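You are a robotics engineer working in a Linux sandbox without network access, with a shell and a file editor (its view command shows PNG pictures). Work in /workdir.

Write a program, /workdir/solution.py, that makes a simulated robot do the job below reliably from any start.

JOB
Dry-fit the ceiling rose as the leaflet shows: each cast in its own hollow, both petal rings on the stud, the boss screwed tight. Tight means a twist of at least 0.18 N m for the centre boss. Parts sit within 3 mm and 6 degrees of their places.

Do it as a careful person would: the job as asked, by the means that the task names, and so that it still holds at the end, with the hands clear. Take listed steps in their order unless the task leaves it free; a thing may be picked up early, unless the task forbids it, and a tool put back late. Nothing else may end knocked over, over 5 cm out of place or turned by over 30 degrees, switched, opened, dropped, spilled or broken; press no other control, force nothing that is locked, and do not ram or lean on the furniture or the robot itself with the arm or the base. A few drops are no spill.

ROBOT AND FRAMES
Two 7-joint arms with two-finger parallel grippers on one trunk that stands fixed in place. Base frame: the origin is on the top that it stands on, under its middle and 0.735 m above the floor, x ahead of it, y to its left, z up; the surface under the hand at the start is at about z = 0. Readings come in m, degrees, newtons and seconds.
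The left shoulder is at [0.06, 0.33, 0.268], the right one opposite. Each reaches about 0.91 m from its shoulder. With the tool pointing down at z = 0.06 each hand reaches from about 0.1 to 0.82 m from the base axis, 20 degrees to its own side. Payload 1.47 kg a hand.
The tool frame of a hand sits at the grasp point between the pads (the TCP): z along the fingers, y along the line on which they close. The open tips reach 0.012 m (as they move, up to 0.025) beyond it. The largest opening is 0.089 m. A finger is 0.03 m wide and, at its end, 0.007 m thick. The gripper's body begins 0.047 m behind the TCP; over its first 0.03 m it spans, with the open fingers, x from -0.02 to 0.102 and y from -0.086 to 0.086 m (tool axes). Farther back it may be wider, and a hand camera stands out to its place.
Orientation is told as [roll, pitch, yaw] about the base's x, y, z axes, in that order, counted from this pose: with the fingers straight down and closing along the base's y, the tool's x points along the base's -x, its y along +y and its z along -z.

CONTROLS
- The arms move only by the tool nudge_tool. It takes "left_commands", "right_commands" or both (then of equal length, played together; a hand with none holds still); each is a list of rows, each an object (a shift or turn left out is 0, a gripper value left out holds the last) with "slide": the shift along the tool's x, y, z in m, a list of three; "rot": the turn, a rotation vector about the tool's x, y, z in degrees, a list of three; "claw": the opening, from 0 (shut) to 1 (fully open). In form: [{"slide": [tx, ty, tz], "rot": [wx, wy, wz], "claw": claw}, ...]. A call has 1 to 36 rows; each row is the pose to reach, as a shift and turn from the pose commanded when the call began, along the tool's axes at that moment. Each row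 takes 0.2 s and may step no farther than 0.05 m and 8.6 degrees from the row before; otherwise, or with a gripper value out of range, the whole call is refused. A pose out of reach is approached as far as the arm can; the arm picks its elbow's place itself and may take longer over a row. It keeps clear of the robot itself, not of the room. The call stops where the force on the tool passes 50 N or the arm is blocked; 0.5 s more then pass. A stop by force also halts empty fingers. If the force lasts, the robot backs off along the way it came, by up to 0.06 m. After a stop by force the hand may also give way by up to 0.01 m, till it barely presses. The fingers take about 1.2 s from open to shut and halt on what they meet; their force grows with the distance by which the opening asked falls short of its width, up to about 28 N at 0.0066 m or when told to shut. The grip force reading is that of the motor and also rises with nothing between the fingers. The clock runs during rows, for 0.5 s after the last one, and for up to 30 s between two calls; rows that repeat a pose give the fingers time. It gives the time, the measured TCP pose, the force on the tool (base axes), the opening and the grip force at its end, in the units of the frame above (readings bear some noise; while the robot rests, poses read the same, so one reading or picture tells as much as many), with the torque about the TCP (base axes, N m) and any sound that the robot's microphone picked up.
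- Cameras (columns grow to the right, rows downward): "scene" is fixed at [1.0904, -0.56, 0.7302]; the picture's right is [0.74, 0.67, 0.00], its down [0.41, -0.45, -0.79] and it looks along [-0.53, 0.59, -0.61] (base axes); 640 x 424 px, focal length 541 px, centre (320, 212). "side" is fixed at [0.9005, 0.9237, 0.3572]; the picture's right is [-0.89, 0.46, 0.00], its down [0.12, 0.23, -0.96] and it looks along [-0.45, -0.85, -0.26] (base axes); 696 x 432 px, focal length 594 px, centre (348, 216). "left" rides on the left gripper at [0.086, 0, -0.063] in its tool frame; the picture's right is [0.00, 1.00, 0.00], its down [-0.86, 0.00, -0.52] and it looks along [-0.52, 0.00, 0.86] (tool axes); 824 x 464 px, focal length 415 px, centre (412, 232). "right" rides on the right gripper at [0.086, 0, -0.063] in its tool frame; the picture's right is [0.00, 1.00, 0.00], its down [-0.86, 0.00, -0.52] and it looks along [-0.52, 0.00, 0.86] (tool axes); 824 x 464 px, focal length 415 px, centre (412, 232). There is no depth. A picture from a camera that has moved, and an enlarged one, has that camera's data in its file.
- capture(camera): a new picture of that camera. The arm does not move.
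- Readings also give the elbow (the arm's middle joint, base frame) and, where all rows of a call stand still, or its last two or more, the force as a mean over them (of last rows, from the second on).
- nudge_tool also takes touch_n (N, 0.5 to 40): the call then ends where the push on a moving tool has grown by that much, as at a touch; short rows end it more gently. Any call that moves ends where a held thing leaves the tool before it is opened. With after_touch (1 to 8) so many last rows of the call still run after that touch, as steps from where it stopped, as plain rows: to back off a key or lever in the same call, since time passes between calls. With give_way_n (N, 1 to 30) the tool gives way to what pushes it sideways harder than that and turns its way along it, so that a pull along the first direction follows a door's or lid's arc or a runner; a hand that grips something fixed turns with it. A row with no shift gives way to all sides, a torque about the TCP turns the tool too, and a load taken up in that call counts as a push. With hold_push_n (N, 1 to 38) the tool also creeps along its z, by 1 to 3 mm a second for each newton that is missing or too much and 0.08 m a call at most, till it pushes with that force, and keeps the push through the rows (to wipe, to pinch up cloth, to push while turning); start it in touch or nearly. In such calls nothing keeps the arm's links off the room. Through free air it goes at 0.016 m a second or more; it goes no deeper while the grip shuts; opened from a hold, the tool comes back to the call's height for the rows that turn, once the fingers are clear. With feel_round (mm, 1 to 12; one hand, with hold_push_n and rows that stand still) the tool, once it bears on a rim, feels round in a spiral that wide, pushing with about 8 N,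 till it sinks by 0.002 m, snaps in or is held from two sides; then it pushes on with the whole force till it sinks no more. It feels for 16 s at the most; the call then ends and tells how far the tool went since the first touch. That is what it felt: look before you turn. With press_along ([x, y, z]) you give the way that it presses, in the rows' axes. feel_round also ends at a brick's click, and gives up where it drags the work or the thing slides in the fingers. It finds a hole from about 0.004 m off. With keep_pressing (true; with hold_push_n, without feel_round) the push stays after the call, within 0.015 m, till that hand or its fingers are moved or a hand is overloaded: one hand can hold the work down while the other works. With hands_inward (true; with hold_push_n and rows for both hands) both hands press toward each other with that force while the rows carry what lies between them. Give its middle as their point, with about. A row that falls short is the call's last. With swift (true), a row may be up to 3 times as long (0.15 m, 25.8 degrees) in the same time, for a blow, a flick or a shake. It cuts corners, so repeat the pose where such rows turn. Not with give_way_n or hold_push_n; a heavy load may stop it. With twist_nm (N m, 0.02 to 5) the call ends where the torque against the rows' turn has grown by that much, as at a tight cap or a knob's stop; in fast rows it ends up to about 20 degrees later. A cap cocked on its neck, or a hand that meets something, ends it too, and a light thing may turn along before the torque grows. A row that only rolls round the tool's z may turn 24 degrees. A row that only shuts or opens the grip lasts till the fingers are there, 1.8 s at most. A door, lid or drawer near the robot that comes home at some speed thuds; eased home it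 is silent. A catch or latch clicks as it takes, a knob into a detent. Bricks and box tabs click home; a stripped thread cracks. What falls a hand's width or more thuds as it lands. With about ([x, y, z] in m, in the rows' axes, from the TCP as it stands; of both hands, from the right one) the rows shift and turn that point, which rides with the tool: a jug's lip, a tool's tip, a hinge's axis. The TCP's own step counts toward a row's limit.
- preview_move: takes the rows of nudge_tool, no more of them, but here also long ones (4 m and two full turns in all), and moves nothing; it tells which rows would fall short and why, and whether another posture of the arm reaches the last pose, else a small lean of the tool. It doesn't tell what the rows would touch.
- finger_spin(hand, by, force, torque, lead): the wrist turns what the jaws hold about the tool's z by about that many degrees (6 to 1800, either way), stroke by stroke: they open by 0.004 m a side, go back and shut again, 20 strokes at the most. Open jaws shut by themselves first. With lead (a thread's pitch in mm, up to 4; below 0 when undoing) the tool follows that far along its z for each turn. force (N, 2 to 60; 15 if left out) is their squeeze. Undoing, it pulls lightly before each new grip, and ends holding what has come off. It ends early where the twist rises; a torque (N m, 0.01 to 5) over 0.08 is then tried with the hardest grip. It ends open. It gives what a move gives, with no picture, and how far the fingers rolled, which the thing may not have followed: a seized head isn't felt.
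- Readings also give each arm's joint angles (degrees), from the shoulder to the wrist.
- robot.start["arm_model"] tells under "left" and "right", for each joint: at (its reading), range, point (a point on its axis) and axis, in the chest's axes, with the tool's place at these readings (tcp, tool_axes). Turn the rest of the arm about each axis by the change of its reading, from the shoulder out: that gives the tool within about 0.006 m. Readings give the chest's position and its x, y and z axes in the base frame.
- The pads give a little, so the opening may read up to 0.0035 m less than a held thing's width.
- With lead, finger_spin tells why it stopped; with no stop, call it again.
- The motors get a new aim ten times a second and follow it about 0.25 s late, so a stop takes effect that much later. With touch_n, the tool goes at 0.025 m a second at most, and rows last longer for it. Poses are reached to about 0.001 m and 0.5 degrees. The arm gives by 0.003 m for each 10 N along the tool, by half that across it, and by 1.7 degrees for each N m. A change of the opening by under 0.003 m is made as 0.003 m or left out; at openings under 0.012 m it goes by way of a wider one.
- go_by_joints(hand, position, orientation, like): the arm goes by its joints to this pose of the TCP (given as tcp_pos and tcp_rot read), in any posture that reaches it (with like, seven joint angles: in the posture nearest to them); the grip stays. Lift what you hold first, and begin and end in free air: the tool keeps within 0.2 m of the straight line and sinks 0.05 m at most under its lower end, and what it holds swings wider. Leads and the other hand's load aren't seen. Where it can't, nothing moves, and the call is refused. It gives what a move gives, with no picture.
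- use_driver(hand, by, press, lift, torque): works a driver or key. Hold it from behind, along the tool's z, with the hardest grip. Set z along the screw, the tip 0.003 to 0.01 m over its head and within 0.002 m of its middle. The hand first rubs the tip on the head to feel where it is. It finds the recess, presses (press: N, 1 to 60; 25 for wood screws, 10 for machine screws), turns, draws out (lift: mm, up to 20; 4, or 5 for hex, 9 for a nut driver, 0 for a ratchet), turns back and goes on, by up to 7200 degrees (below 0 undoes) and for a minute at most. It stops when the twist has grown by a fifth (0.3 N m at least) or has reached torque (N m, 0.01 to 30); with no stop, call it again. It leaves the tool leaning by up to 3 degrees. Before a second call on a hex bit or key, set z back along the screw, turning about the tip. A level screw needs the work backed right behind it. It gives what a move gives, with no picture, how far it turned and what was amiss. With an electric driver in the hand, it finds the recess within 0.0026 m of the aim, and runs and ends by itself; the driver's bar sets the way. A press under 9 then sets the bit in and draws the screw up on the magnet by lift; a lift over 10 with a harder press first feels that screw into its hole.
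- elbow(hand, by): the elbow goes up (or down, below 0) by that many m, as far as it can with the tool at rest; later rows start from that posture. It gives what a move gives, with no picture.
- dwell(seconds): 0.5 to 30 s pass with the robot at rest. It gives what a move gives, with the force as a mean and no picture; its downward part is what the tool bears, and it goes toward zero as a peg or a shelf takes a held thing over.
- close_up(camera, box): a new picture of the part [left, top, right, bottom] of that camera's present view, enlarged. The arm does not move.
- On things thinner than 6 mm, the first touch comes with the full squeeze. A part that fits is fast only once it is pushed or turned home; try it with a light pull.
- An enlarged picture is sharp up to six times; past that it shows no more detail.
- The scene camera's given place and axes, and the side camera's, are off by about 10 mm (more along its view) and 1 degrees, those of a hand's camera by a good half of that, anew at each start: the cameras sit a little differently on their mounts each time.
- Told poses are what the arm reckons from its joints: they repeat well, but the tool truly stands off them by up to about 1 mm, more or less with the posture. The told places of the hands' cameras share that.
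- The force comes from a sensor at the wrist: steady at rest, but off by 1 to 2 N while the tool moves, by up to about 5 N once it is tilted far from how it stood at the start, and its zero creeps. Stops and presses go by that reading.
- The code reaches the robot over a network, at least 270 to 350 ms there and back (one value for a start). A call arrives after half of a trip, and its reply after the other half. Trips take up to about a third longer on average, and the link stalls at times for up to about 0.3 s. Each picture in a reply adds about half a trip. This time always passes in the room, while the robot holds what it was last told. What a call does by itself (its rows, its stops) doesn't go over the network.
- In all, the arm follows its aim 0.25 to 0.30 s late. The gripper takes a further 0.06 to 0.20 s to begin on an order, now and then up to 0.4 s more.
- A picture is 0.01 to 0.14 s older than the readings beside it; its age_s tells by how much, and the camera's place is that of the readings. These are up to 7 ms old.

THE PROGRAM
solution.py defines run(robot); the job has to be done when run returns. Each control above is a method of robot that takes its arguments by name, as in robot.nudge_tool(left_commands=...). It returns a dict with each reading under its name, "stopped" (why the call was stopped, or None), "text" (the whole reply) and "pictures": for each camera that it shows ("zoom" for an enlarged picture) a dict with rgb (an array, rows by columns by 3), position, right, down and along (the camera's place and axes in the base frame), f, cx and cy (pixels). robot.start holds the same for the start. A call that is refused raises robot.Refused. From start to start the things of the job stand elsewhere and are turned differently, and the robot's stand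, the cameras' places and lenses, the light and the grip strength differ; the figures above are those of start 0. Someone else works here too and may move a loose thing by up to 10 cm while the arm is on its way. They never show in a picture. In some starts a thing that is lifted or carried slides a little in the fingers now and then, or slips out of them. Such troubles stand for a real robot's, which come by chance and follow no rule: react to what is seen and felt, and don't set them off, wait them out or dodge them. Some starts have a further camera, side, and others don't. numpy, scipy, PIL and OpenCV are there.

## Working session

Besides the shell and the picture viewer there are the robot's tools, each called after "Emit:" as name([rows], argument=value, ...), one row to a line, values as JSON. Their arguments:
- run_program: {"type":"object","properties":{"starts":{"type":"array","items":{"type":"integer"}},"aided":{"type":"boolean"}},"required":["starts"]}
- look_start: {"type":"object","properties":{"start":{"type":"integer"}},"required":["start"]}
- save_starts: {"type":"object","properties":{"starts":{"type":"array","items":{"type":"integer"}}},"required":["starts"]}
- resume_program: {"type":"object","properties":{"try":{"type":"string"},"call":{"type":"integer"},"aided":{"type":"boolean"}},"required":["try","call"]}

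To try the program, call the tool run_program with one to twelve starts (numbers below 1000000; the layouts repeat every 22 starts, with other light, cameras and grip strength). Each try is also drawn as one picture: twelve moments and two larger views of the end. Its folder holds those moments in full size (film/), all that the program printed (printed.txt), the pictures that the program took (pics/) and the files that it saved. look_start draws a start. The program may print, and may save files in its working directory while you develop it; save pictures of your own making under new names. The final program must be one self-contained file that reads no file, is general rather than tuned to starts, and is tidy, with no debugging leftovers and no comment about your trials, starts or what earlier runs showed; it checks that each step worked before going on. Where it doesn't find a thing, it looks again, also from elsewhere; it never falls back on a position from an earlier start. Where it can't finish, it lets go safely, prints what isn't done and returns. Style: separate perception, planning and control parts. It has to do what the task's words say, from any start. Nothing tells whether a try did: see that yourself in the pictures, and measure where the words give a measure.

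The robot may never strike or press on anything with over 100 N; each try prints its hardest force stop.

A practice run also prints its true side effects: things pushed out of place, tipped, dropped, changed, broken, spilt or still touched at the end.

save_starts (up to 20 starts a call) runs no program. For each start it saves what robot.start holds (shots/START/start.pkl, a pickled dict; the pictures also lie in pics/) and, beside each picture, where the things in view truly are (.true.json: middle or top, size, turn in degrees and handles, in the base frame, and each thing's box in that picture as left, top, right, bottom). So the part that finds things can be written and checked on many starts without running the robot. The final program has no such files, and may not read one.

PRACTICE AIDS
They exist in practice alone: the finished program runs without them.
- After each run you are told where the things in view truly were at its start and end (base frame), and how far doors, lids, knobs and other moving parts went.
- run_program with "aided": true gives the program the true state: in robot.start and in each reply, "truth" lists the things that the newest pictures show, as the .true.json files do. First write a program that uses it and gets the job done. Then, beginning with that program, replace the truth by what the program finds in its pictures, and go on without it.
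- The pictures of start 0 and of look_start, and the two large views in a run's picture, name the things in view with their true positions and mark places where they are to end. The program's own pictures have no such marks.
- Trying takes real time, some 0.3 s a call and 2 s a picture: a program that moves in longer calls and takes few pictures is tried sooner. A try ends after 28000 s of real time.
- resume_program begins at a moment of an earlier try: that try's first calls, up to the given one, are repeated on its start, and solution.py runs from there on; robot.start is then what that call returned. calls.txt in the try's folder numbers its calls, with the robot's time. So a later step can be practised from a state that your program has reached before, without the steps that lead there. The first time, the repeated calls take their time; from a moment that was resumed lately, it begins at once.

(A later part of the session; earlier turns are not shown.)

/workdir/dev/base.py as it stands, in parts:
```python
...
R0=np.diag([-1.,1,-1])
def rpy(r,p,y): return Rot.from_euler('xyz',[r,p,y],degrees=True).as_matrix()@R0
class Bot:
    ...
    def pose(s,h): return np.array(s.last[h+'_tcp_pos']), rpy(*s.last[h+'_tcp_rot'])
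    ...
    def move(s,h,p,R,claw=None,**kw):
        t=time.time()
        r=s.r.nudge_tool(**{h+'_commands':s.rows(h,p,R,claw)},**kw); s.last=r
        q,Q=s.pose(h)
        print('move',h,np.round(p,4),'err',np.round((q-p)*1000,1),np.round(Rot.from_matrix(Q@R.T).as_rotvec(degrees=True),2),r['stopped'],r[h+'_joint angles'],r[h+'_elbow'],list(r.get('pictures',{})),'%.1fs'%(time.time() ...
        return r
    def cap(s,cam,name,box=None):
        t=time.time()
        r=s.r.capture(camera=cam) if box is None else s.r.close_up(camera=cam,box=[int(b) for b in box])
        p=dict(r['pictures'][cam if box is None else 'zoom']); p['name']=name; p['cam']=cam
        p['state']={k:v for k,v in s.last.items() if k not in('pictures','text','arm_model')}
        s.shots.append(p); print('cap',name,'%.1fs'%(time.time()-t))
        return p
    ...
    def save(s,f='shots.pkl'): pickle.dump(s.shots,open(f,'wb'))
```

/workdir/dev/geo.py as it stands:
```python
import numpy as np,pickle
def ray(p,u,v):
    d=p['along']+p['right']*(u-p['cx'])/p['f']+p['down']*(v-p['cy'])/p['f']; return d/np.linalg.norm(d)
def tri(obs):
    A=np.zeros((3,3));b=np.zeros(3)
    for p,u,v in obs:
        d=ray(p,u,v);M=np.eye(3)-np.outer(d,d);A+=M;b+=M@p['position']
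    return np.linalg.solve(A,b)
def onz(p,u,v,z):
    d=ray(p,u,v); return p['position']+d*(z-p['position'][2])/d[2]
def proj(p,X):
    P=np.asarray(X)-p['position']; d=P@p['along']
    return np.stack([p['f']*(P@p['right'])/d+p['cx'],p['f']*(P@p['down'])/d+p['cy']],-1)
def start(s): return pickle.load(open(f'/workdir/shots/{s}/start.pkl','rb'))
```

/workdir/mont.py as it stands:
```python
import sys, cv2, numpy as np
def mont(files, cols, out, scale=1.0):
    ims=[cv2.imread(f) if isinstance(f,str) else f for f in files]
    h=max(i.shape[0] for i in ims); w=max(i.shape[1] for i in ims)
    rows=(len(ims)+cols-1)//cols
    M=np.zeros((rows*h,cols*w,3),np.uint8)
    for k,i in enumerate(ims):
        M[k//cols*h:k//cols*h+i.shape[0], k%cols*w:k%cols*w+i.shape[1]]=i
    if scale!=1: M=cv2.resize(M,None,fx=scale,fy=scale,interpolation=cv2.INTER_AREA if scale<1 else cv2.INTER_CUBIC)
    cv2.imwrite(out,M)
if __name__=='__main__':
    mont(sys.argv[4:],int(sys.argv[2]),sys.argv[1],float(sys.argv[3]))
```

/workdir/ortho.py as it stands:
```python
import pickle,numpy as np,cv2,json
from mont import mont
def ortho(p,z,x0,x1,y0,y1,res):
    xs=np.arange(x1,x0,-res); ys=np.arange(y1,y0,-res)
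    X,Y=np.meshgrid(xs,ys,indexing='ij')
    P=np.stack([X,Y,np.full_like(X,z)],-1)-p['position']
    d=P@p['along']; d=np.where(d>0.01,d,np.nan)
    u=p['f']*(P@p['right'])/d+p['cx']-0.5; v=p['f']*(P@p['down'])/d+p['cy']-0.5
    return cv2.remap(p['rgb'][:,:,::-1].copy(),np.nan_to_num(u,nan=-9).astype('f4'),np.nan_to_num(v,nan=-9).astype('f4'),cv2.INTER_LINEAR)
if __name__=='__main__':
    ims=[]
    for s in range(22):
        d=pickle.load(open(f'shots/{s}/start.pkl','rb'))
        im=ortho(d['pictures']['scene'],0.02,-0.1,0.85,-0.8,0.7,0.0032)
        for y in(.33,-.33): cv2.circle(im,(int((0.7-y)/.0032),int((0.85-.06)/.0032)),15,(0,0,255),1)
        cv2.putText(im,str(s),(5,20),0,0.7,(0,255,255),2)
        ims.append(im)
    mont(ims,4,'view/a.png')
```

View /workdir/view/a.png

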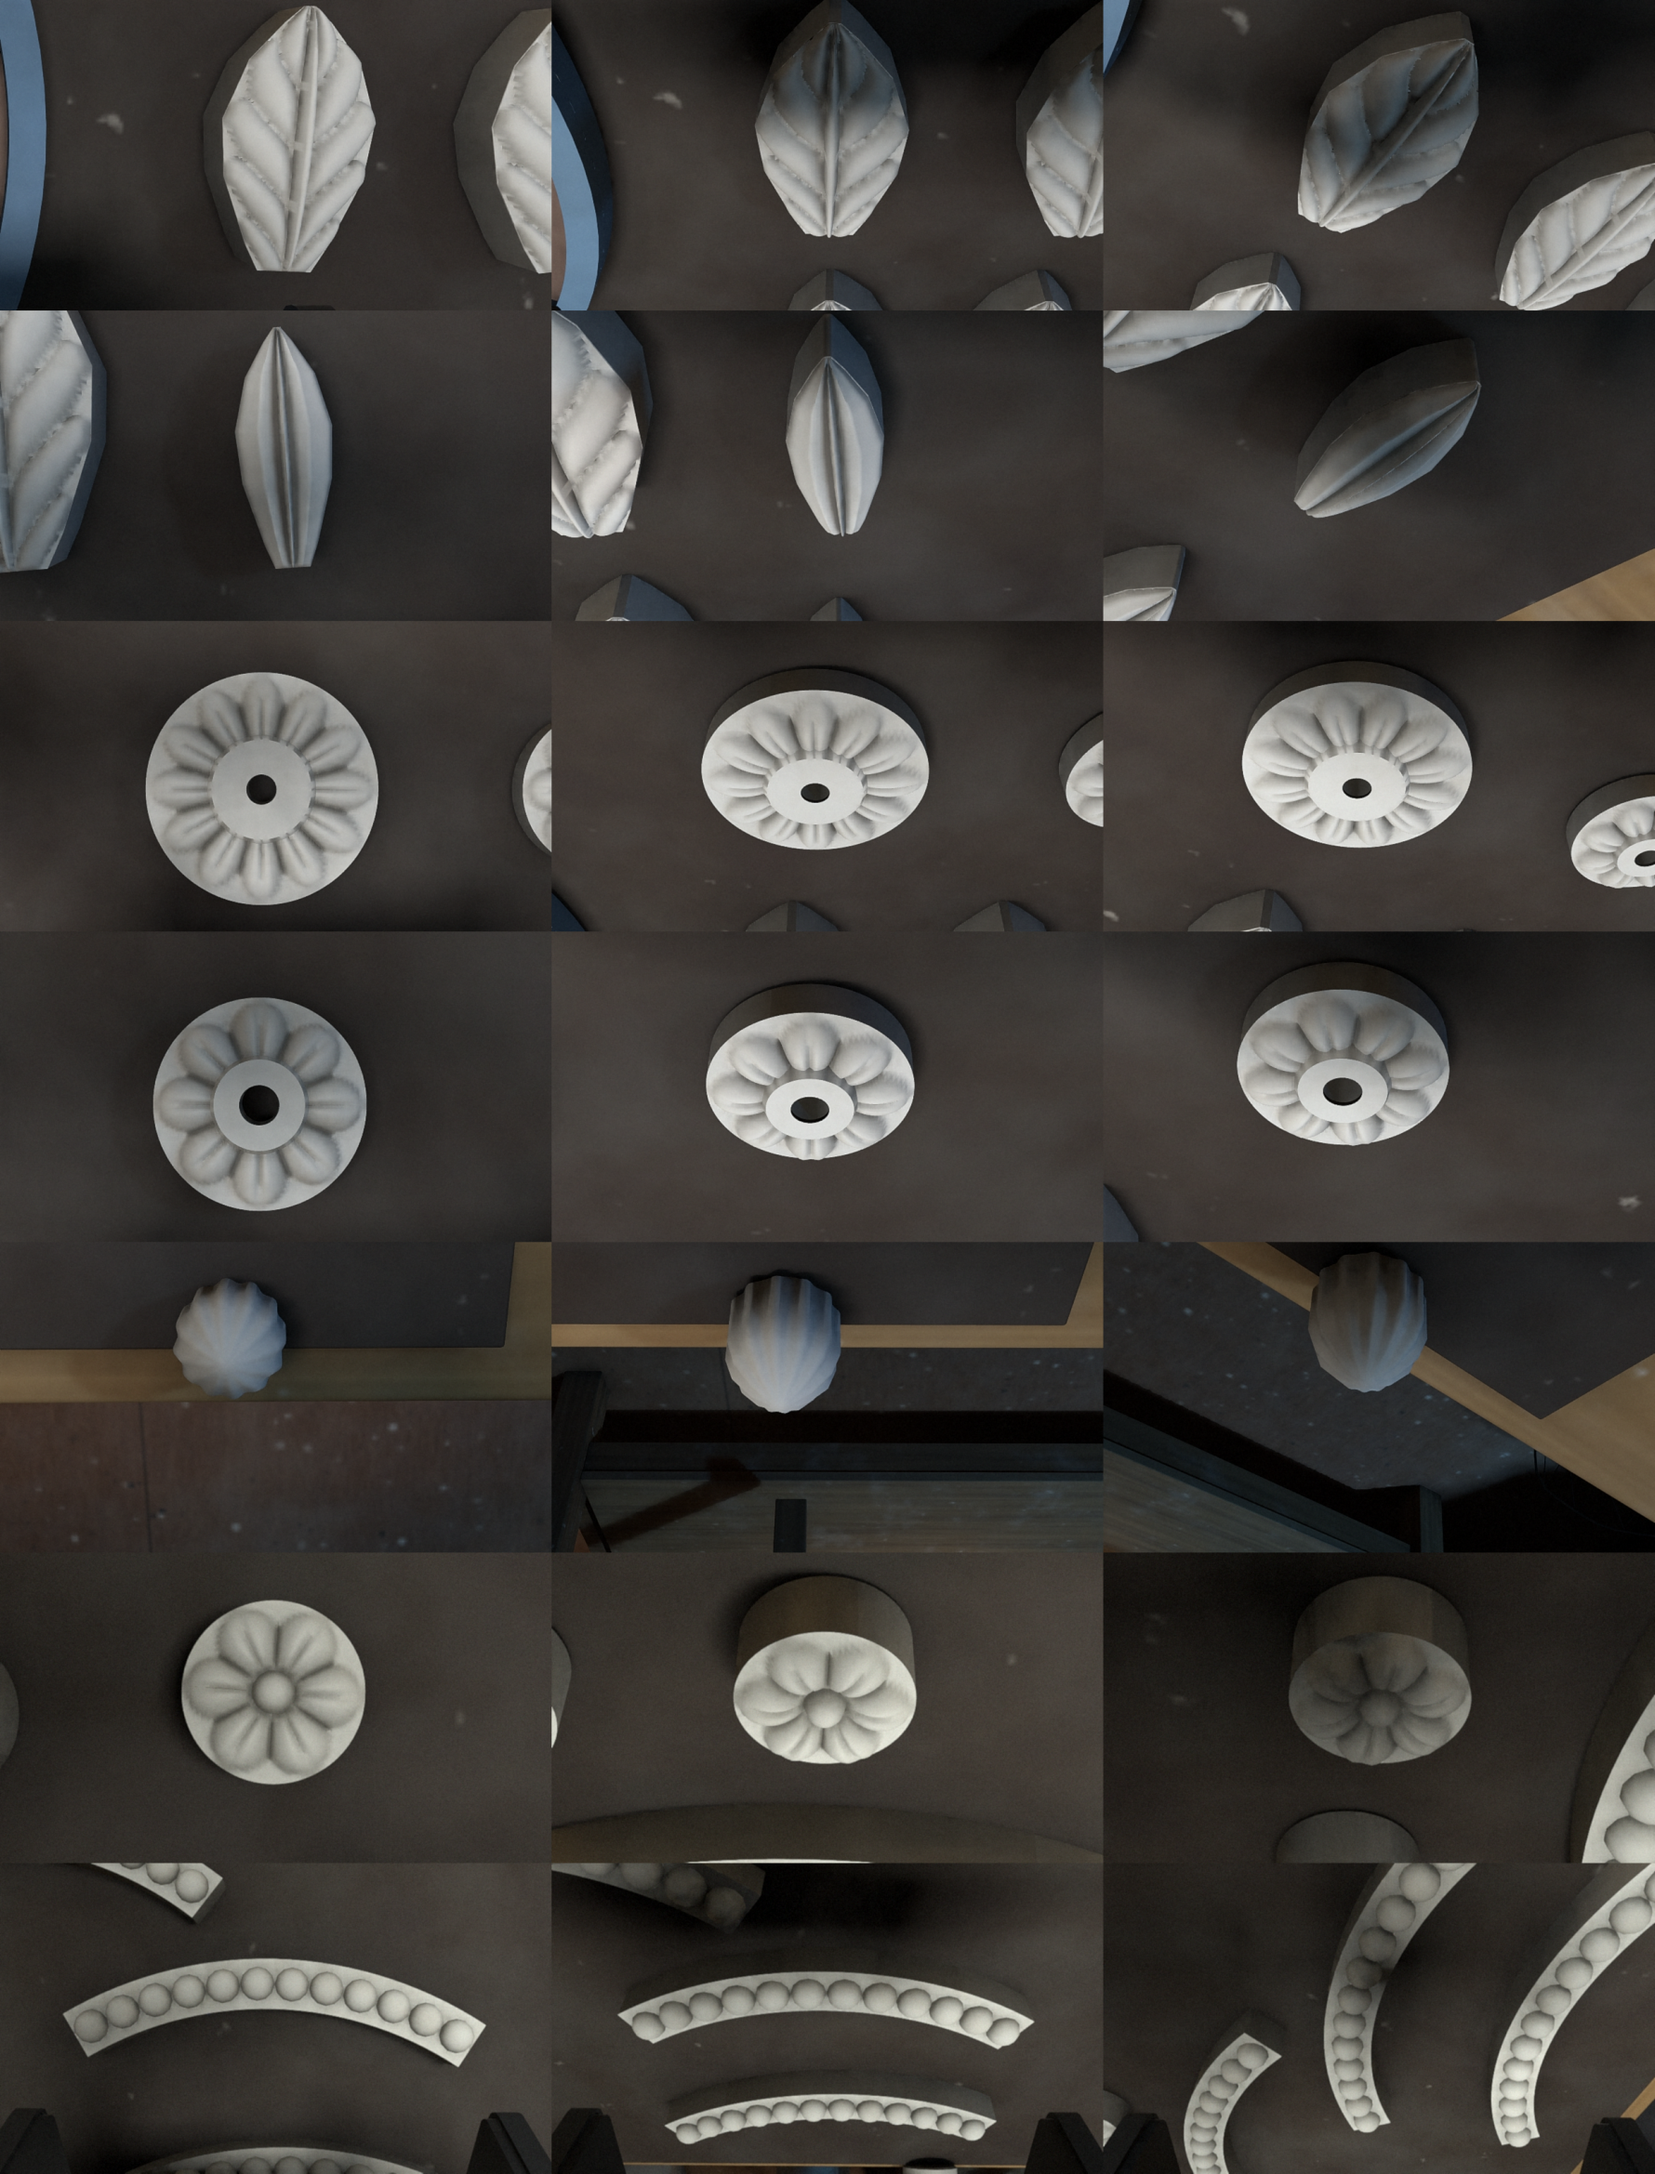

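```bash
cd /workdir; cat > dev/kin0.py <<'E'
def rot(axis, ang):
    ang=np.asarray(ang,float); k=np.asarray(axis,float)
    K=np.array([[0,-k[2],k[1]],[k[2],0,-k[0]],[-k[1],k[0],0]])
    return np.eye(3)+np.sin(ang)[...,None,None]*K+(1-np.cos(ang))[...,None,None]*(K@K)
OFFS=np.array([[0,0,0],[0,0,0],[0,0,.293],[.0525,0,0],[-.0775,0,.3426],[0,0,0],[-.076,0,.0969],[0,0,.1498]])
def fk(h,q):
    s=-1 if h=='left' else 1
    q=np.radians(q); p=np.broadcast_to(np.array([.06,-.33*s,.268]),q.shape[:-1]+(3,)); R=np.broadcast_to(np.eye(3),q.shape[:-1]+(3,3))
    Ps,Rs,As=[],[],[]
    for i in range(7):
        p=p+R@OFFS[i]; a=np.array([0,0,s]) if i%2==0 else np.array([0,1,0])
        As.append(R@a); R=R@rot(a,q[...,i]); Ps.append(p);Rs.append(R)
    return p+R@OFFS[7], R@np.diag([-1.,-1,1]), np.stack(Ps,-2), np.stack(Rs,-3), np.stack(As,-2)
def ik(h,p,R,j3=0):
    s=-1 if h=='left' else 1
    S=np.array([.06,-.33*s,.268]); W=p-.2467*R[:,2]; az=np.arctan2(*(W-S)[1::-1])
    x=R[:,0]; j7=(np.degrees(az-np.arctan2(x[1],x[0]))+180)%360-180
    q=np.array([s*np.degrees(az),20,j3,90,0,70,s*j7],float)
    for it in range(100):
        t,T,P,_,A=fk(h,q); e=np.r_[p-t,0.3*Rot.from_matrix(R@T.T).as_rotvec()]
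        J=np.r_[np.cross(A,t-P).T,0.3*A.T]; J[:,2]=0
        d=J.T@np.linalg.solve(J@J.T+1e-4*np.eye(6),e); d*=min(1,0.3/max(abs(d).max(),1e-9)); q+=np.degrees(d)
        if abs(e).max()<1e-5: break
    q[6]=(q[6]+180)%360-180
    return q,abs(e).max()
def torpy(R): return Rot.from_matrix(R@R0).as_euler('xyz',degrees=True)
def goj(s,h,p,R,j3=0):
    p=np.array(p); q,e=ik(h,p,R,j3); t=time.time(); t0=s.last['time']
    if e>1e-3 or abs(q[6])>172: print('NO IK',p,q.round(),e); return None
    try: r=s.r.go_by_joints(hand=h,position=p.tolist(),orientation=torpy(R).tolist(),like=q.tolist())
    except s.r.Refused as ex: print('REFUSED',ex); return None
    q0=s.last[h+'_joint angles']; s.last=r; a,A=s.pose(h)
    print('goj',h,p.round(3),'err',np.round((a-p)*1000,1),np.round(Rot.from_matrix(A@R.T).as_rotvec(degrees=True),2),r['stopped'],q.round(),'dq',np.round(r[h+'_joint angles']-q,1),'span %.0f'%abs(q-q0).max(),'simt %.1f'%(r['time']-t0),'%.1fs'%(time.time()-t))
    return r
Bot.goj=goj
def look(s,h,pt,dist,yaw,tilt):
    R=rpy(0,31.17-tilt,0); R=Rot.from_euler('z',yaw,degrees=True).as_matrix()@R
    al=R@np.array([-.5176,0,.8557]); p=np.array(pt)-al*dist-R@np.array([.086,0,-.063])
    return s.goj(h,p,R)
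Bot.look=look
def zoomat(b,h,name,pt,half,full=True):
    p=b.cap(h,name)
    H,W=p['rgb'].shape[:2]
    P=np.array(pt)-p['position']; d=P@p['along']; u=p['f']*(P@p['right'])/d+p['cx']; v=p['f']*(P@p['down'])/d+p['cy']
    r=half*p['f']/d
    b.cap(h,name+'z',[max(0,u-r*W/H),max(0,v-r),min(W,u+r*W/H),min(H,v+r)])
E
cat dev/base.py dev/kin0.py > solution.py; cat >> solution.py <<'E'
def run(robot):
    b=Bot(robot)
    r=b.goj('right',[0.35,-0.4,0.3],rpy(0,0,-90)); print(r['text'])
    b.goj('left',[0.45,0.3,0.3],rpy(0,0,90))
    c=[0.505,0.05,0.024]
    for k,(d,yaw,tilt) in enumerate([(0.3,20,20),(0.3,60,15),(0.3,100,20),(0.3,140,10),(0.3,180,20),(0.3,230,31),(0.3,270,25),(0.2,140,10),(0.2,140,40)]):
        if b.look('left',c,d,yaw,tilt): p=b.cap('left','plateL%d'%k)
    b.look('left',c,0.16,140,60); zoomat(b,'left','stud',[.505,.05,.045],0.03)
    # gripper pictures
    for k,(yaw,claw) in enumerate([(150,1),(60,1),(150,0.4),(150,0)]):
        b.goj('left',[0.55,0.4,0.15],rpy(0,0,yaw)); b.move('left',[0.55,0.4,0.15],rpy(0,0,yaw),claw)
        b.last=robot.nudge_tool(left_commands=[{'claw':claw}])
        zoomat(b,'side','grip%d'%k,[.55,.4,.22],0.11); b.cap('left','own%d'%k)
    # tip height
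    for claw in (0,0.25,0.5,0.75,1):
        b.last=robot.nudge_tool(left_commands=[{'claw':claw}])
        b.goj('left',[0.4,0.55,0.1],rpy(0,0,120))
        b.move('left',[0.4,0.55,0.035],rpy(0,0,120))
        r=b.move('left',[0.4,0.55,0.005],rpy(0,0,120),touch_n=3); print('TOUCH',claw,r['left_opening'],r['left_tcp_pos'],r['left_force'])
        b.move('left',[0.4,0.55,0.1],rpy(0,0,120))
    b.goj('left',[0.35,0.55,0.3],rpy(0,0,120))
    b.goj('right',[0.5,-0.2,0.3],rpy(0,0,-100))
    for k,(d,yaw,tilt) in enumerate([(0.3,-20,25),(0.3,-60,25),(0.3,-100,31),(0.3,-140,10),(0.3,-180,20),(0.3,-140,0)]):
        if b.look('right',c,d,yaw,tilt): p=b.cap('right','plateR%d'%k)
    b.cap('scene','armS');b.cap('side','armD')
    b.save()
E
```

```text
(no output)
```

Emit:
run_program(starts=[0])

```text
start 0: the program ran to its end; ended at 123 s after 88 calls; force stops 0; side effects: none; picture: runs/006_start0/film.png
truly, at the start (base frame, m): broad leaf cast middle [0.6, 0.265, 0.019], turned -177.0 degrees; slim leaf cast middle [0.6, 0.402, 0.019], turned 177.0 degrees; flower cast middle [0.687, -0.177, 0.016], turned 166.0 degrees; beaded border cast middle [0.615, -0.234, 0.019], turned -178.0 degrees; broad leaf cast middle [0.6, 0.34, 0.019], turned 176.0 degrees; slim leaf cast middle [0.301, 0.421, 0.01], turned 97.0 degrees; flower cast middle [0.426, -0.334, 0.019], turned -93.0 degrees; beaded border cast middle [0.547, -0.235, 0.019], turned 179.0 degrees; broad leaf cast middle [0.49, 0.265, 0.019], turned 178.0 degrees; slim leaf cast middle [0.5, 0.402, 0.019], turned -176.0 degrees; flower cast middle [0.352, -0.322, 0.019], turned 99.0 degrees; beaded border cast middle [0.489, -0.33, 0.019], turned 175.0 degrees; broad leaf cast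 middle [0.49, 0.34, 0.019], turned -175.0 degrees; slim leaf cast middle [0.666, 0.266, 0.019], turned -102.0 degrees; flower cast middle [0.43, -0.394, 0.019], turned -76.0 degrees; beaded border cast middle [0.386, -0.166, 0.019], turned -100.0 degrees
truly, at the end (base frame, m): broad leaf cast middle [0.6, 0.265, 0.019], turned -177.0 degrees; slim leaf cast middle [0.6, 0.402, 0.019], turned 177.0 degrees; flower cast middle [0.687, -0.177, 0.016], turned 166.0 degrees; beaded border cast middle [0.615, -0.234, 0.019], turned -178.0 degrees; broad leaf cast middle [0.6, 0.34, 0.019], turned 176.0 degrees; slim leaf cast middle [0.301, 0.421, 0.01], turned 97.0 degrees; flower cast middle [0.426, -0.334, 0.019], turned -93.0 degrees; beaded border cast middle [0.547, -0.235, 0.019], turned 179.0 degrees; broad leaf cast middle [0.49, 0.265, 0.019], turned 178.0 degrees; slim leaf cast middle [0.5, 0.402, 0.019], turned -176.0 degrees; flower cast middle [0.352, -0.322, 0.019], turned 99.0 degrees; beaded border cast middle [0.489, -0.33, 0.019], turned 175.0 degrees; broad leaf cast middle [0.49, 0.34, 0.019], turned -175.0 degrees; slim leaf cast middle [0.666, 0.266, 0.019], turned -102.0 degrees; flower cast middle [0.43, -0.394, 0.019], turned -76.0 degrees; beaded border cast middle [0.386, -0.166, 0.019], turned -100.0 degrees
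.7, 0.9, 2.5]
move left [0.4  0.55 0.1 ] err [-1.8 -0.1 -2.1] [0.  0.  0.1] None [-22.2, -0.3, -10.9, 141.2, -0.1, 39.1, -92.9] [0.1019, 0.358, 0.5609] [] 0.6s
goj left [0.4  0.55 0.1 ] err [ 0.  -0.3  0.2] [0. 0. 0.] None [-33.  -0.   0. 141.   0.  40. -93.] dq [ 10.8   0.  -10.8   0.1  -0.1   0.    0.1] span 11 simt 1.3 0.8s
move left [0.4   0.55  0.035] err [-0.6  0.1 -0.3] [0. 0. 0.] None [-22.3, 9.7, -10.2, 142.6, 3.7, 27.9, -95.6] [0.1491, 0.3771, 0.548] [] 0.6s
move left [0.4   0.55  0.005] err [0.3 0.1 7.6] [0. 0. 0.] stopped in row 1 (left hand): the force on the tool changed by as much as was asked; the commanded pose now lies on the row's line, as far along as the tool got [-22.9, 13.7, -9.3, 142.5, 5.4, 24.0, -96.9] [0.1671, 0.3839, 0.5398] [] 0.8s
TOUCH 1 0.0887 [0.4003, 0.5501, 0.0126] [-0.4, 0.2, 0.9]
move left [0.4  0.55 0.1 ] err [-0.6  0.3  0. ] [ 0.05 -0.09  0.1 ] None [-21.9, -0.4, -11.1, 140.8, -0.1, 39.5, -92.8] [0.1019, 0.358, 0.5611] [] 0.7s
goj left [0.35 0.55 0.3 ] err [ 0.1 -0.6 -0.4] [-0.12 -0.19  0.  ] None [-37. -22.   0. 127.  -0.  75. -97.] dq [ 2.3 -0.  -1.9  0.1 -0.6 -0.1  0.6] span 36 simt 1.8 1.0s
goj right [ 0.5 -0.2  0.3] err [-0.1 -1.6 -0.1] [-0.02 -0.1   0.3 ] None [ 16.  -4.   0. 110.   0.  74. -64.] dq [-1.9 -0.1  1.7  0.1  0.1 -0.  -0.5] span 39 simt 2.6 1.0s
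goj right [0.46  0.066 0.224] err [ 0.1 -0.6 -0.2] [-0.02 -0.07  0.3 ] None [  43.   20.    0.   91.    6.   72. -119.] dq [-1.6 -0.   1.9  0.1 -0.8 -0.1  0.2] span 55 simt 2.1 0.9s
cap plateR0 1.3s
goj right [0.481 0.092 0.224] err [ 0.3 -0.5 -0.2] [-0.18 -0.22  0.19] None [ 43.  24.   0.  87.   6.  68. -79.] dq [ 1.7 -0.  -2.1  0.1  0.6 -0.  -0.6] span 40 simt 3.2 0.9s
cap plateR1 1.0s
goj right [0.517 0.118 0.218] err [ 0.4 -0.3 -0.2] [0.06 0.19 0.  ] None [ 44.  35.   0.  70.   0.  75. -36.] dq [-0.7  0.2  1.  -0.3 -0.5  0.2  0.1] span 44 simt 2.4 0.8s
cap plateR2 0.8s
goj right [0.501 0.047 0.23 ] err [ 0.2 -0.6 -0.4] [ 0.15 -0.04 -0.16] None [ 41.   7.   0. 115.  -0.  36.   1.] dq [ 1.7 -0.1 -1.8  0.2  0.4 -0.3 -0.3] span 46 simt 2.6 1.1s
cap plateR3 0.9s
goj right [0.535 0.05  0.227] err [-0.3 -0.2  0.4] [-0.1  -0.23 -0.12] None [41. 21.  0. 93. -9. 58. 45.] dq [-0.2 -0.1  0.3  0.1 -0.4 -0.   0.4] span 45 simt 2.4 0.7s
cap plateR4 0.9s
goj right [0.474 0.024 0.226] err [-0.  -0.9  0.1] [ 0.02 -0.29 -0.1 ] None [ 41.  -2.   0. 133.  -1.  18.   1.] dq [-5.7 -0.2  5.7  0.2 -0.1 -0.3  0.1] span 44 simt 2.5 0.8s
cap plateR5 1.0s
cap armS 0.8s
cap armD 0.7s
```

```bash
cd /workdir; grep -v "^cap" runs/006_start0/printed.txt | grep -v "^left_\|^right_\|^chest" | cut -c1-230
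```

```text
goj right [ 0.35 -0.4   0.3 ] err [-1.3 -0.9 -0.1] [ 0.3 -0.  -0.4] None [ -14.  -36.    0.  137.   -0.   79. -104.] dq [ 1.8 -0.1 -1.6  0.1 -0.7  0.1  0.9] span 59 simt 2.0 0.9s
time: 2.0
goj left [0.45 0.3  0.3 ] err [-0.2 -0.1  0.1] [-0.  -0.2 -0.1] None [  4. -17.   0. 123.   0.  75. -86.] dq [-0.9 -0.3  0.8  0.3  0.2 -0.2 -0.2] span 231 simt 5.6 2.0s
goj left [0.476 0.04  0.227] err [ 0.   0.9 -0.6] [ 0.12 -0.03 -0.02] None [  31.   13.    0.  100.    9.   74. -132.] dq [-3.3 -0.   3.5  0.1 -0.9 -0.1  0.5] span 46 simt 2.9 1.3s
goj left [0.499 0.039 0.229] err [-0.3 -0.6  0.5] [ 0.1  -0.17  0.03] None [  27.   11.    0.  104.   18.   67. -100.] dq [-0.5 -0.1  0.7  0.1 -0.3 -0.1  0.3] span 31 simt 2.9 0.9s
goj left [0.51  0.02  0.227] err [ 0.  -0.2 -0.4] [ 0.13  0.22 -0.04] None [ 32.   9.   0. 108.  10.  56. -54.] dq [ 0.8  0.2 -0.9 -0.3  0.2  0.3 -0.1] span 46 simt 2.5 0.8s
goj left [0.501 0.053 0.23 ] err [-0.  -0.  -0.3] [-0.09  0.04  0.16] None [ 31.  -3.   0. 128.   6.  35. -13.] dq [ 1.9  0.  -2.  -0.  -0.1 -0.   0.3] span 41 simt 2.4 0.8s
goj left [0.535 0.05  0.227] err [ 0.1 -0.6 -0.5] [ 0.2  -0.03  0.14] None [ 33.   9.   0. 109.  -8.  53.  37.] dq [ 2.1  0.1 -2.  -0.1  0.1  0.1  0.1] span 49 simt 2.6 0.9s
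goj left [0.549 0.103 0.218] err [ 0.2  0.1 -0.2] [-0.13  0.11  0.3 ] None [ 25.  14.   0. 102.  -0.  65.  75.] dq [ 1.7  0.1 -2.  -0.1  0.7  0.  -0.2] span 38 simt 2.4 0.7s
goj left [0.505 0.098 0.224] err [-0.6  0.  -0.1] [-0.17  0.1   0.11] None [ 30.   9.   0. 107.  -6.  68. 122.] dq [ 3.6 -0.  -3.8  0.2  0.8 -0.1 -0.4] span 47 simt 2.5 0.8s
goj left [0.488 0.065 0.131] err [-0.8 -0.1 -0.3] [ 0.19 -0.07 -0.03] None [ 32.   4.   0. 138.  10.  17. -17.] dq [-7.8 -0.   7.7  0.1 -2.  -0.1  1.5] span 139 simt 4.3 1.5s
goj left [0.531 0.028 0.128] err [0.1 0.3 0. ] [-0.09  0.04  0.02] None [33. 29.  0. 92. -1. 67. -6.] dq [ 0.8 -0.  -1.1 -0.1  0.7  0.  -0.5] span 50 simt 2.8 0.8s
goj left [0.53  0.029 0.09 ] err [-0.4  0.1 -0.1] [-0.15 -0.04  0.05] None [34. 52.  0. 61. -3. 96. -6.] dq [ 0.7 -0.3 -1.4  0.4  1.  -0.3 -0.5] span 32 simt 2.2 0.7s
goj left [0.55 0.4  0.15] err [ 0.5 -0.8  0.4] [0.1  0.17 0.1 ] None [ -8.  10.   0. 118.  -0.  52. -38.] dq [ 0.8  0.2 -0.7 -0.4 -0.1  0.3  0.3] span 57 simt 4.1 1.1s
move left [0.55 0.4  0.15] err [-0.7  0.8 -0.8] [-0.19 -0.12  0.1 ] None [-7.6, 9.7, -0.7, 118.7, 0.5, 51.5, -38.5] [0.1602, 0.344, 0.5479] [] 0.9s
goj left [0.55 0.4  0.15] err [ 0.5  0.1 -0.1] [-0.17  0.1   0.  ] None [  -8.   10.    0.  118.   -0.   52. -128.] dq [-1.1  0.2  1.  -0.3  0.   0.2 -0.1] span 90 simt 4.3 1.0s
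move left [0.55 0.4  0.15] err [-1.2 -0.1 -0.2] [ 0.16 -0.32  0.1 ] None [-9.0, 9.5, 1.0, 118.9, -0.3, 51.3, -127.8] [0.1589, 0.345, 0.548] [] 0.7s
goj left [0.55 0.4  0.15] err [-0.1  0.1 -0.1] [0.14 0.04 0.1 ] None [ -8.  10.   0. 118.  -0.  52. -38.] dq [ 0.2  0.1 -0.2 -0.1 -0.2  0.   0.2] span 90 simt 4.5 1.0s
move left [0.55 0.4  0.15] err [-0.2 -0.1 -0.5] [ 0.09 -0.05  0.1 ] None [-7.9, 9.9, -0.2, 118.5, -0.1, 51.6, -38.0] [0.1608, 0.3438, 0.548] [] 0.7s
goj left [0.55 0.4  0.15] err [-0.3  0.1 -0.4] [ 0.09 -0.05  0.1 ] None [ -8.  10.   0. 118.  -0.  52. -38.] dq [ 0.2 -0.  -0.2  0.1 -0.1 -0.2  0.1] span 0 simt 2.7 0.4s
move left [0.55 0.4  0.15] err [0.  0.3 0.5] [ 0.09 -0.05  0.1 ] None [-7.9, 9.7, -0.2, 118.4, -0.1, 51.8, -38.0] [0.16, 0.344, 0.5481] [] 0.6s
goj left [0.4  0.55 0.1 ] err [0.1 0.3 0.2] [-0.12 -0.19 -0.2 ] None [-33.  -0.   0. 141.   0.  40. -93.] dq [ 10.1  -0.1 -10.2  -0.    0.2  -0.1  -0.5] span 55 simt 2.2 0.8s
move left [0.4   0.55  0.035] err [-0.5 -0.2 -0.3] [0.11 0.41 0.3 ] None [-22.8, 9.8, -9.7, 142.4, 2.8, 28.2, -94.4] [0.15, 0.3772, 0.5481] [] 0.7s
move left [0.4   0.55  0.005] err [ 0.   0.1 19.3] [0.09 0.05 0.  ] stopped in row 1 (left hand): the force on the tool changed by as much as was asked; the commanded pose now lies on the row's line, as far along as the tool got [
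TOUCH 0 0.0 [0.4, 0.5501, 0.0243] [-0.9, -0.3, 1.5]
move left [0.4  0.55 0.1 ] err [ 0.  -0.3  0.8] [0.09 0.05 0.  ] None [-22.6, -0.5, -10.3, 140.7, -0.2, 39.7, -92.6] [0.1021, 0.3581, 0.561] [] 0.6s
goj left [0.4  0.55 0.1 ] err [ 0.1 -0.3  0.6] [0.09 0.05 0.  ] None [-33.  -0.   0. 141.   0.  40. -93.] dq [ 10.3  -0.1 -10.3  -0.   -0.2   0.1   0.3] span 10 simt 1.3 0.7s
move left [0.4   0.55  0.035] err [-0.3  0.1 -0.4] [0.09 0.05 0.  ] None [-22.8, 9.8, -9.7, 142.6, 3.3, 27.9, -95.3] [0.149, 0.377, 0.5482] [] 0.5s
move left [0.4   0.55  0.005] err [ 0.3  0.3 20.4] [0.09 0.05 0.  ] stopped in row 1 (left hand): the force on the tool changed by as much as was asked; the commanded pose now lies on the row's line, as far along as the tool got [
TOUCH 0.25 0.0219 [0.4003, 0.5503, 0.0254] [-0.6, -0.1, 0.8]
move left [0.4  0.55 0.1 ] err [-0.5  0.1  0.5] [ 0.14 -0.04 -0.  ] None [-22.4, -0.5, -10.5, 140.8, -0.3, 39.6, -92.7] [0.1019, 0.358, 0.5612] [] 0.8s
goj left [0.4  0.55 0.1 ] err [-0.4  0.   0.3] [0.09 0.05 0.  ] None [-33.  -0.   0. 141.   0.  40. -93.] dq [ 10.5  -0.1 -10.5   0.1  -0.3   0.    0.2] span 11 simt 1.2 0.4s
move left [0.4   0.55  0.035] err [ 0.6 -0.2 -0.8] [0.09 0.05 0.  ] None [-22.5, 9.8, -9.9, 142.5, 3.4, 27.8, -95.3] [0.1499, 0.3772, 0.5481] [] 0.6s
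move left [0.4   0.55  0.005] err [ 0.4 -0.6 18.9] [0.09 0.05 0.  ] stopped in row 1 (left hand): the force on the tool changed by as much as was asked; the commanded pose now lies on the row's line, as far along as the tool got [
TOUCH 0.5 0.044 [0.4004, 0.5494, 0.0239] [-0.3, 0.0, 0.9]
move left [0.4  0.55 0.1 ] err [-0.8  0.4 -0.3] [ 0.14 -0.04 -0.  ] None [-22.2, -0.4, -10.8, 140.8, -0.2, 39.5, -92.8] [0.1019, 0.3579, 0.561] [] 1.0s
goj left [0.4  0.55 0.1 ] err [ 0.5  0.1 -0.1] [0.09 0.05 0.  ] None [-33.  -0.   0. 141.   0.  40. -93.] dq [ 10.8   0.  -10.7  -0.   -0.2  -0.1   0.2] span 11 simt 1.3 0.4s
move left [0.4   0.55  0.035] err [-0.5 -0.7  0.1] [0.09 0.05 0.  ] None [-22.3, 9.5, -10.1, 142.8, 3.4, 27.9, -95.3] [0.1489, 0.376, 0.548] [] 0.5s
move left [0.4   0.55  0.005] err [ 1.6  0.3 17. ] [0. 0. 0.] stopped in row 1 (left hand): the force on the tool changed by as much as was asked; the commanded pose now lies on the row's line, as far along as the tool got [-22.8,
TOUCH 0.75 0.0571 [0.4016, 0.5503, 0.022] [0.7, 0.9, 2.5]
move left [0.4  0.55 0.1 ] err [-1.8 -0.1 -2.1] [0.  0.  0.1] None [-22.2, -0.3, -10.9, 141.2, -0.1, 39.1, -92.9] [0.1019, 0.358, 0.5609] [] 0.6s
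goj left [0.4  0.55 0.1 ] err [ 0.  -0.3  0.2] [0. 0. 0.] None [-33.  -0.   0. 141.   0.  40. -93.] dq [ 10.8   0.  -10.8   0.1  -0.1   0.    0.1] span 11 simt 1.3 0.8s
move left [0.4   0.55  0.035] err [-0.6  0.1 -0.3] [0. 0. 0.] None [-22.3, 9.7, -10.2, 142.6, 3.7, 27.9, -95.6] [0.1491, 0.3771, 0.548] [] 0.6s
move left [0.4   0.55  0.005] err [0.3 0.1 7.6] [0. 0. 0.] stopped in row 1 (left hand): the force on the tool changed by as much as was asked; the commanded pose now lies on the row's line, as far along as the tool got [-22.9, 13
TOUCH 1 0.0887 [0.4003, 0.5501, 0.0126] [-0.4, 0.2, 0.9]
move left [0.4  0.55 0.1 ] err [-0.6  0.3  0. ] [ 0.05 -0.09  0.1 ] None [-21.9, -0.4, -11.1, 140.8, -0.1, 39.5, -92.8] [0.1019, 0.358, 0.5611] [] 0.7s
goj left [0.35 0.55 0.3 ] err [ 0.1 -0.6 -0.4] [-0.12 -0.19  0.  ] None [-37. -22.   0. 127.  -0.  75. -97.] dq [ 2.3 -0.  -1.9  0.1 -0.6 -0.1  0.6] span 36 simt 1.8 1.0s
goj right [ 0.5 -0.2  0.3] err [-0.1 -1.6 -0.1] [-0.02 -0.1   0.3 ] None [ 16.  -4.   0. 110.   0.  74. -64.] dq [-1.9 -0.1  1.7  0.1  0.1 -0.  -0.5] span 39 simt 2.6 1.0s
goj right [0.46  0.066 0.224] err [ 0.1 -0.6 -0.2] [-0.02 -0.07  0.3 ] None [  43.   20.    0.   91.    6.   72. -119.] dq [-1.6 -0.   1.9  0.1 -0.8 -0.1  0.2] span 55 simt 2.1 0.9s
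goj right [0.481 0.092 0.224] err [ 0.3 -0.5 -0.2] [-0.18 -0.22  0.19] None [ 43.  24.   0.  87.   6.  68. -79.] dq [ 1.7 -0.  -2.1  0.1  0.6 -0.  -0.6] span 40 simt 3.2 0.9s
goj right [0.517 0.118 0.218] err [ 0.4 -0.3 -0.2] [0.06 0.19 0.  ] None [ 44.  35.   0.  70.   0.  75. -36.] dq [-0.7  0.2  1.  -0.3 -0.5  0.2  0.1] span 44 simt 2.4 0.8s
goj right [0.501 0.047 0.23 ] err [ 0.2 -0.6 -0.4] [ 0.15 -0.04 -0.16] None [ 41.   7.   0. 115.  -0.  36.   1.] dq [ 1.7 -0.1 -1.8  0.2  0.4 -0.3 -0.3] span 46 simt 2.6 1.1s
goj right [0.535 0.05  0.227] err [-0.3 -0.2  0.4] [-0.1  -0.23 -0.12] None [41. 21.  0. 93. -9. 58. 45.] dq [-0.2 -0.1  0.3  0.1 -0.4 -0.   0.4] span 45 simt 2.4 0.7s
goj right [0.474 0.024 0.226] err [-0.  -0.9  0.1] [ 0.02 -0.29 -0.1 ] None [ 41.  -2.   0. 133.  -1.  18.   1.] dq [-5.7 -0.2  5.7  0.2 -0.1 -0.3  0.1] span 44 simt 2.5 0.8s
```

```bash
cd /workdir; python3 - <<'E'
import pickle,cv2
from mont import mont
S=pickle.load(open('runs/006_start0/shots.pkl','rb'))
D={p['name']:p['rgb'][:,:,::-1].copy() for p in S}
import numpy as np
g=lambda i:(255*(i/255.)**0.6).astype('u1')
mont([g(D[k]) for k in ['grip0z','grip1z','grip2z','grip3z','own2','studz','armS','armD']],2,'view/a.png',0.95)
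E
```

```text
(no output)
```

View /workdir/view/a.png

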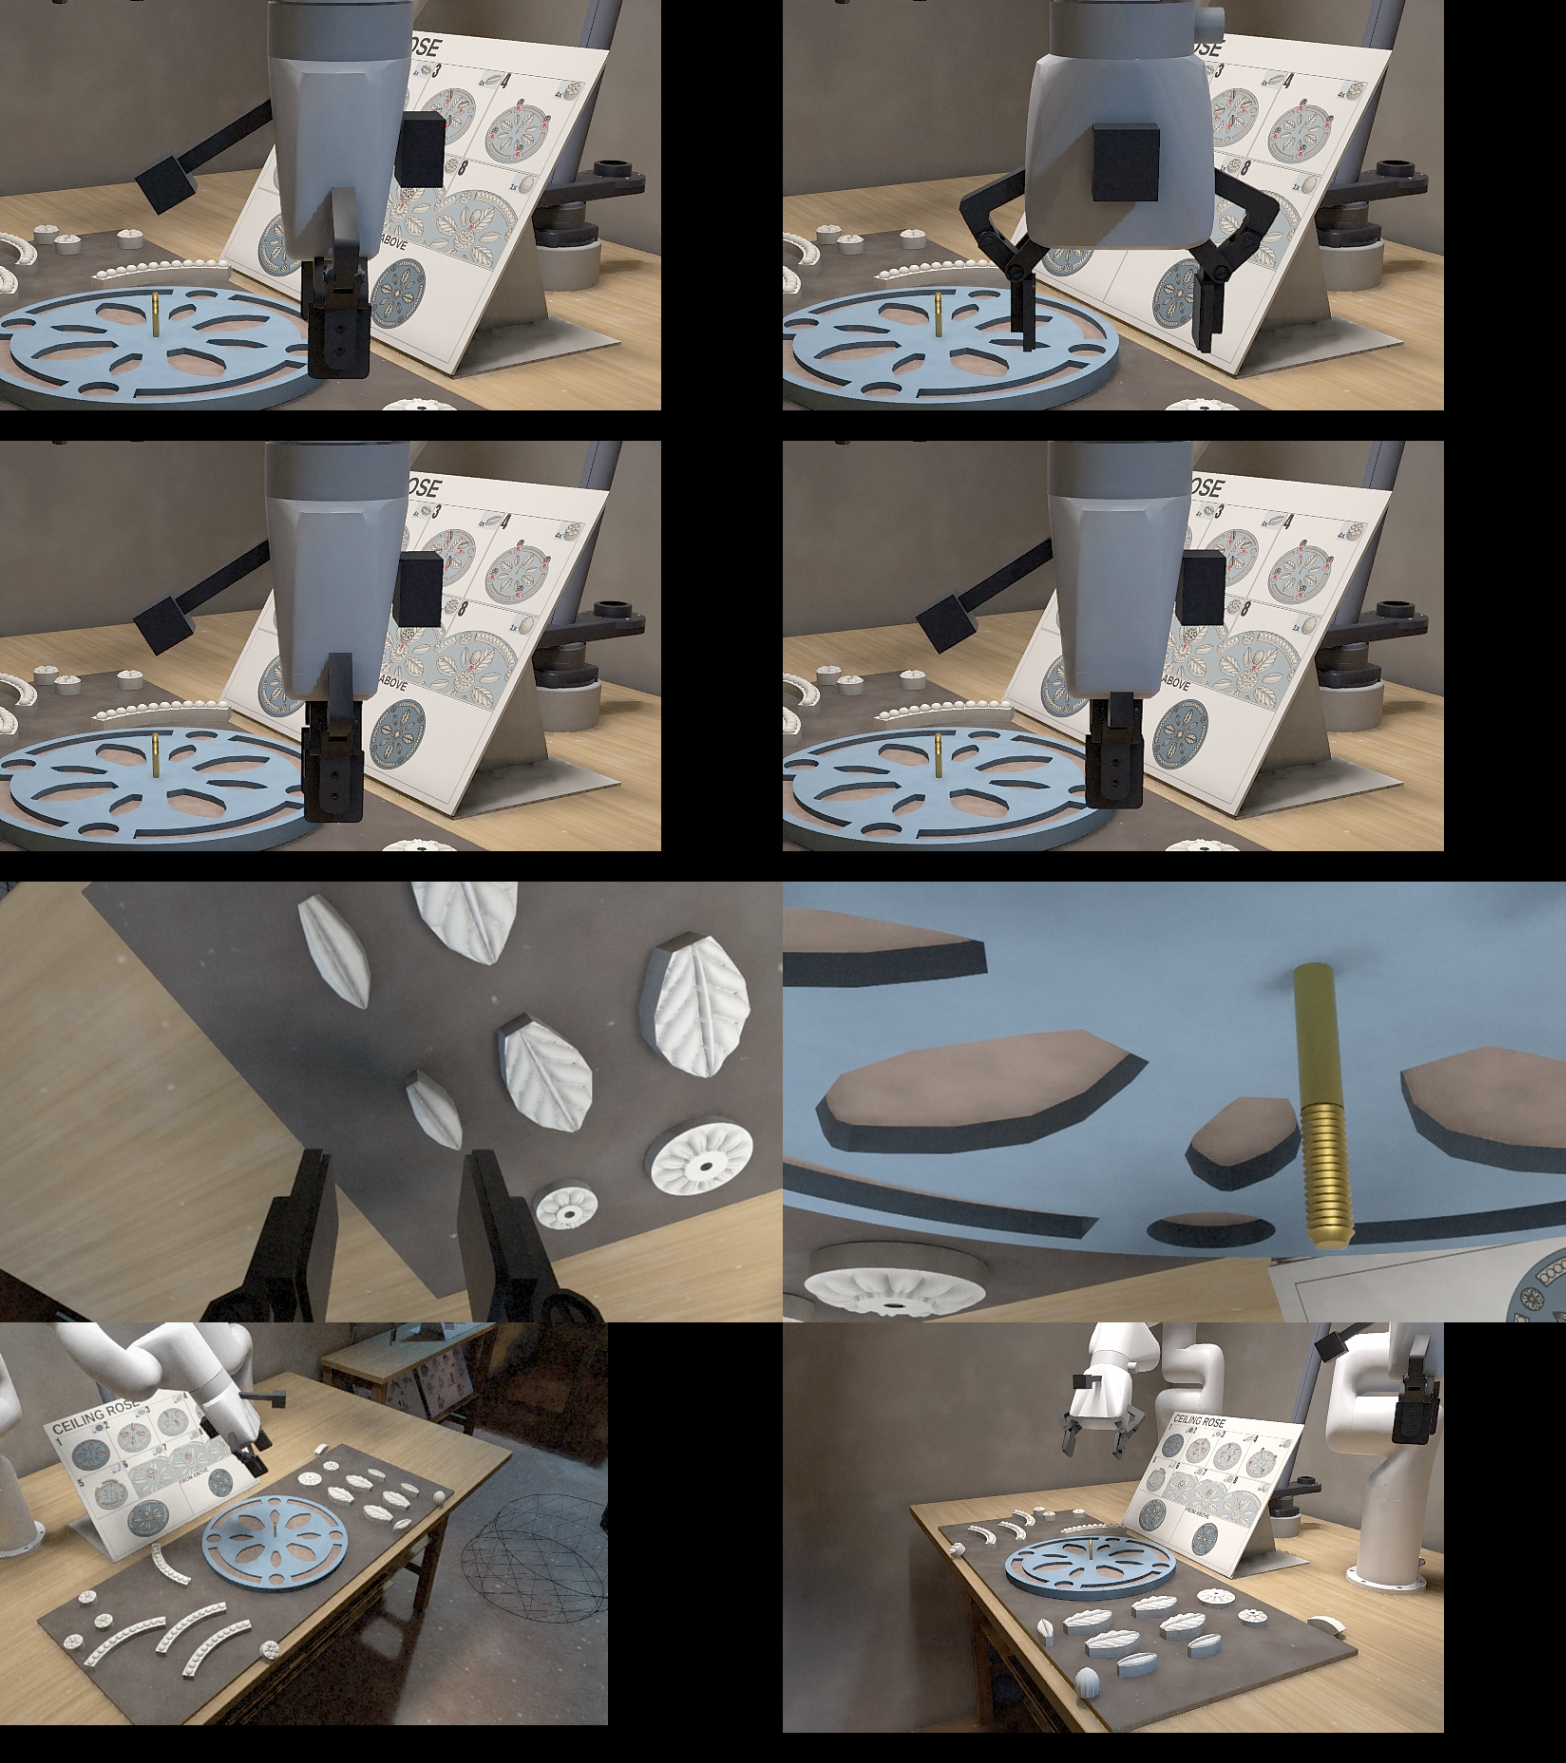

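```bash
cd /workdir; cat > dev/m1.py <<'E'
import sys; sys.path.insert(0,'dev'); sys.path.insert(0,'.')
from geo import *
import cv2
from ortho import ortho
from mont import mont
S=pickle.load(open('runs/006_start0/shots.pkl','rb')); D={p['name']:p for p in S}
ims=[]
for k in ['plateL3','plateR5']:
    im=ortho(D[k],0.025,0.33,0.69,-0.13,0.23,0.0004)
    ims.append(im)
mont(ims,2,'view/a.png')
E
python3 dev/m1.py
```

```text
(no output)
```

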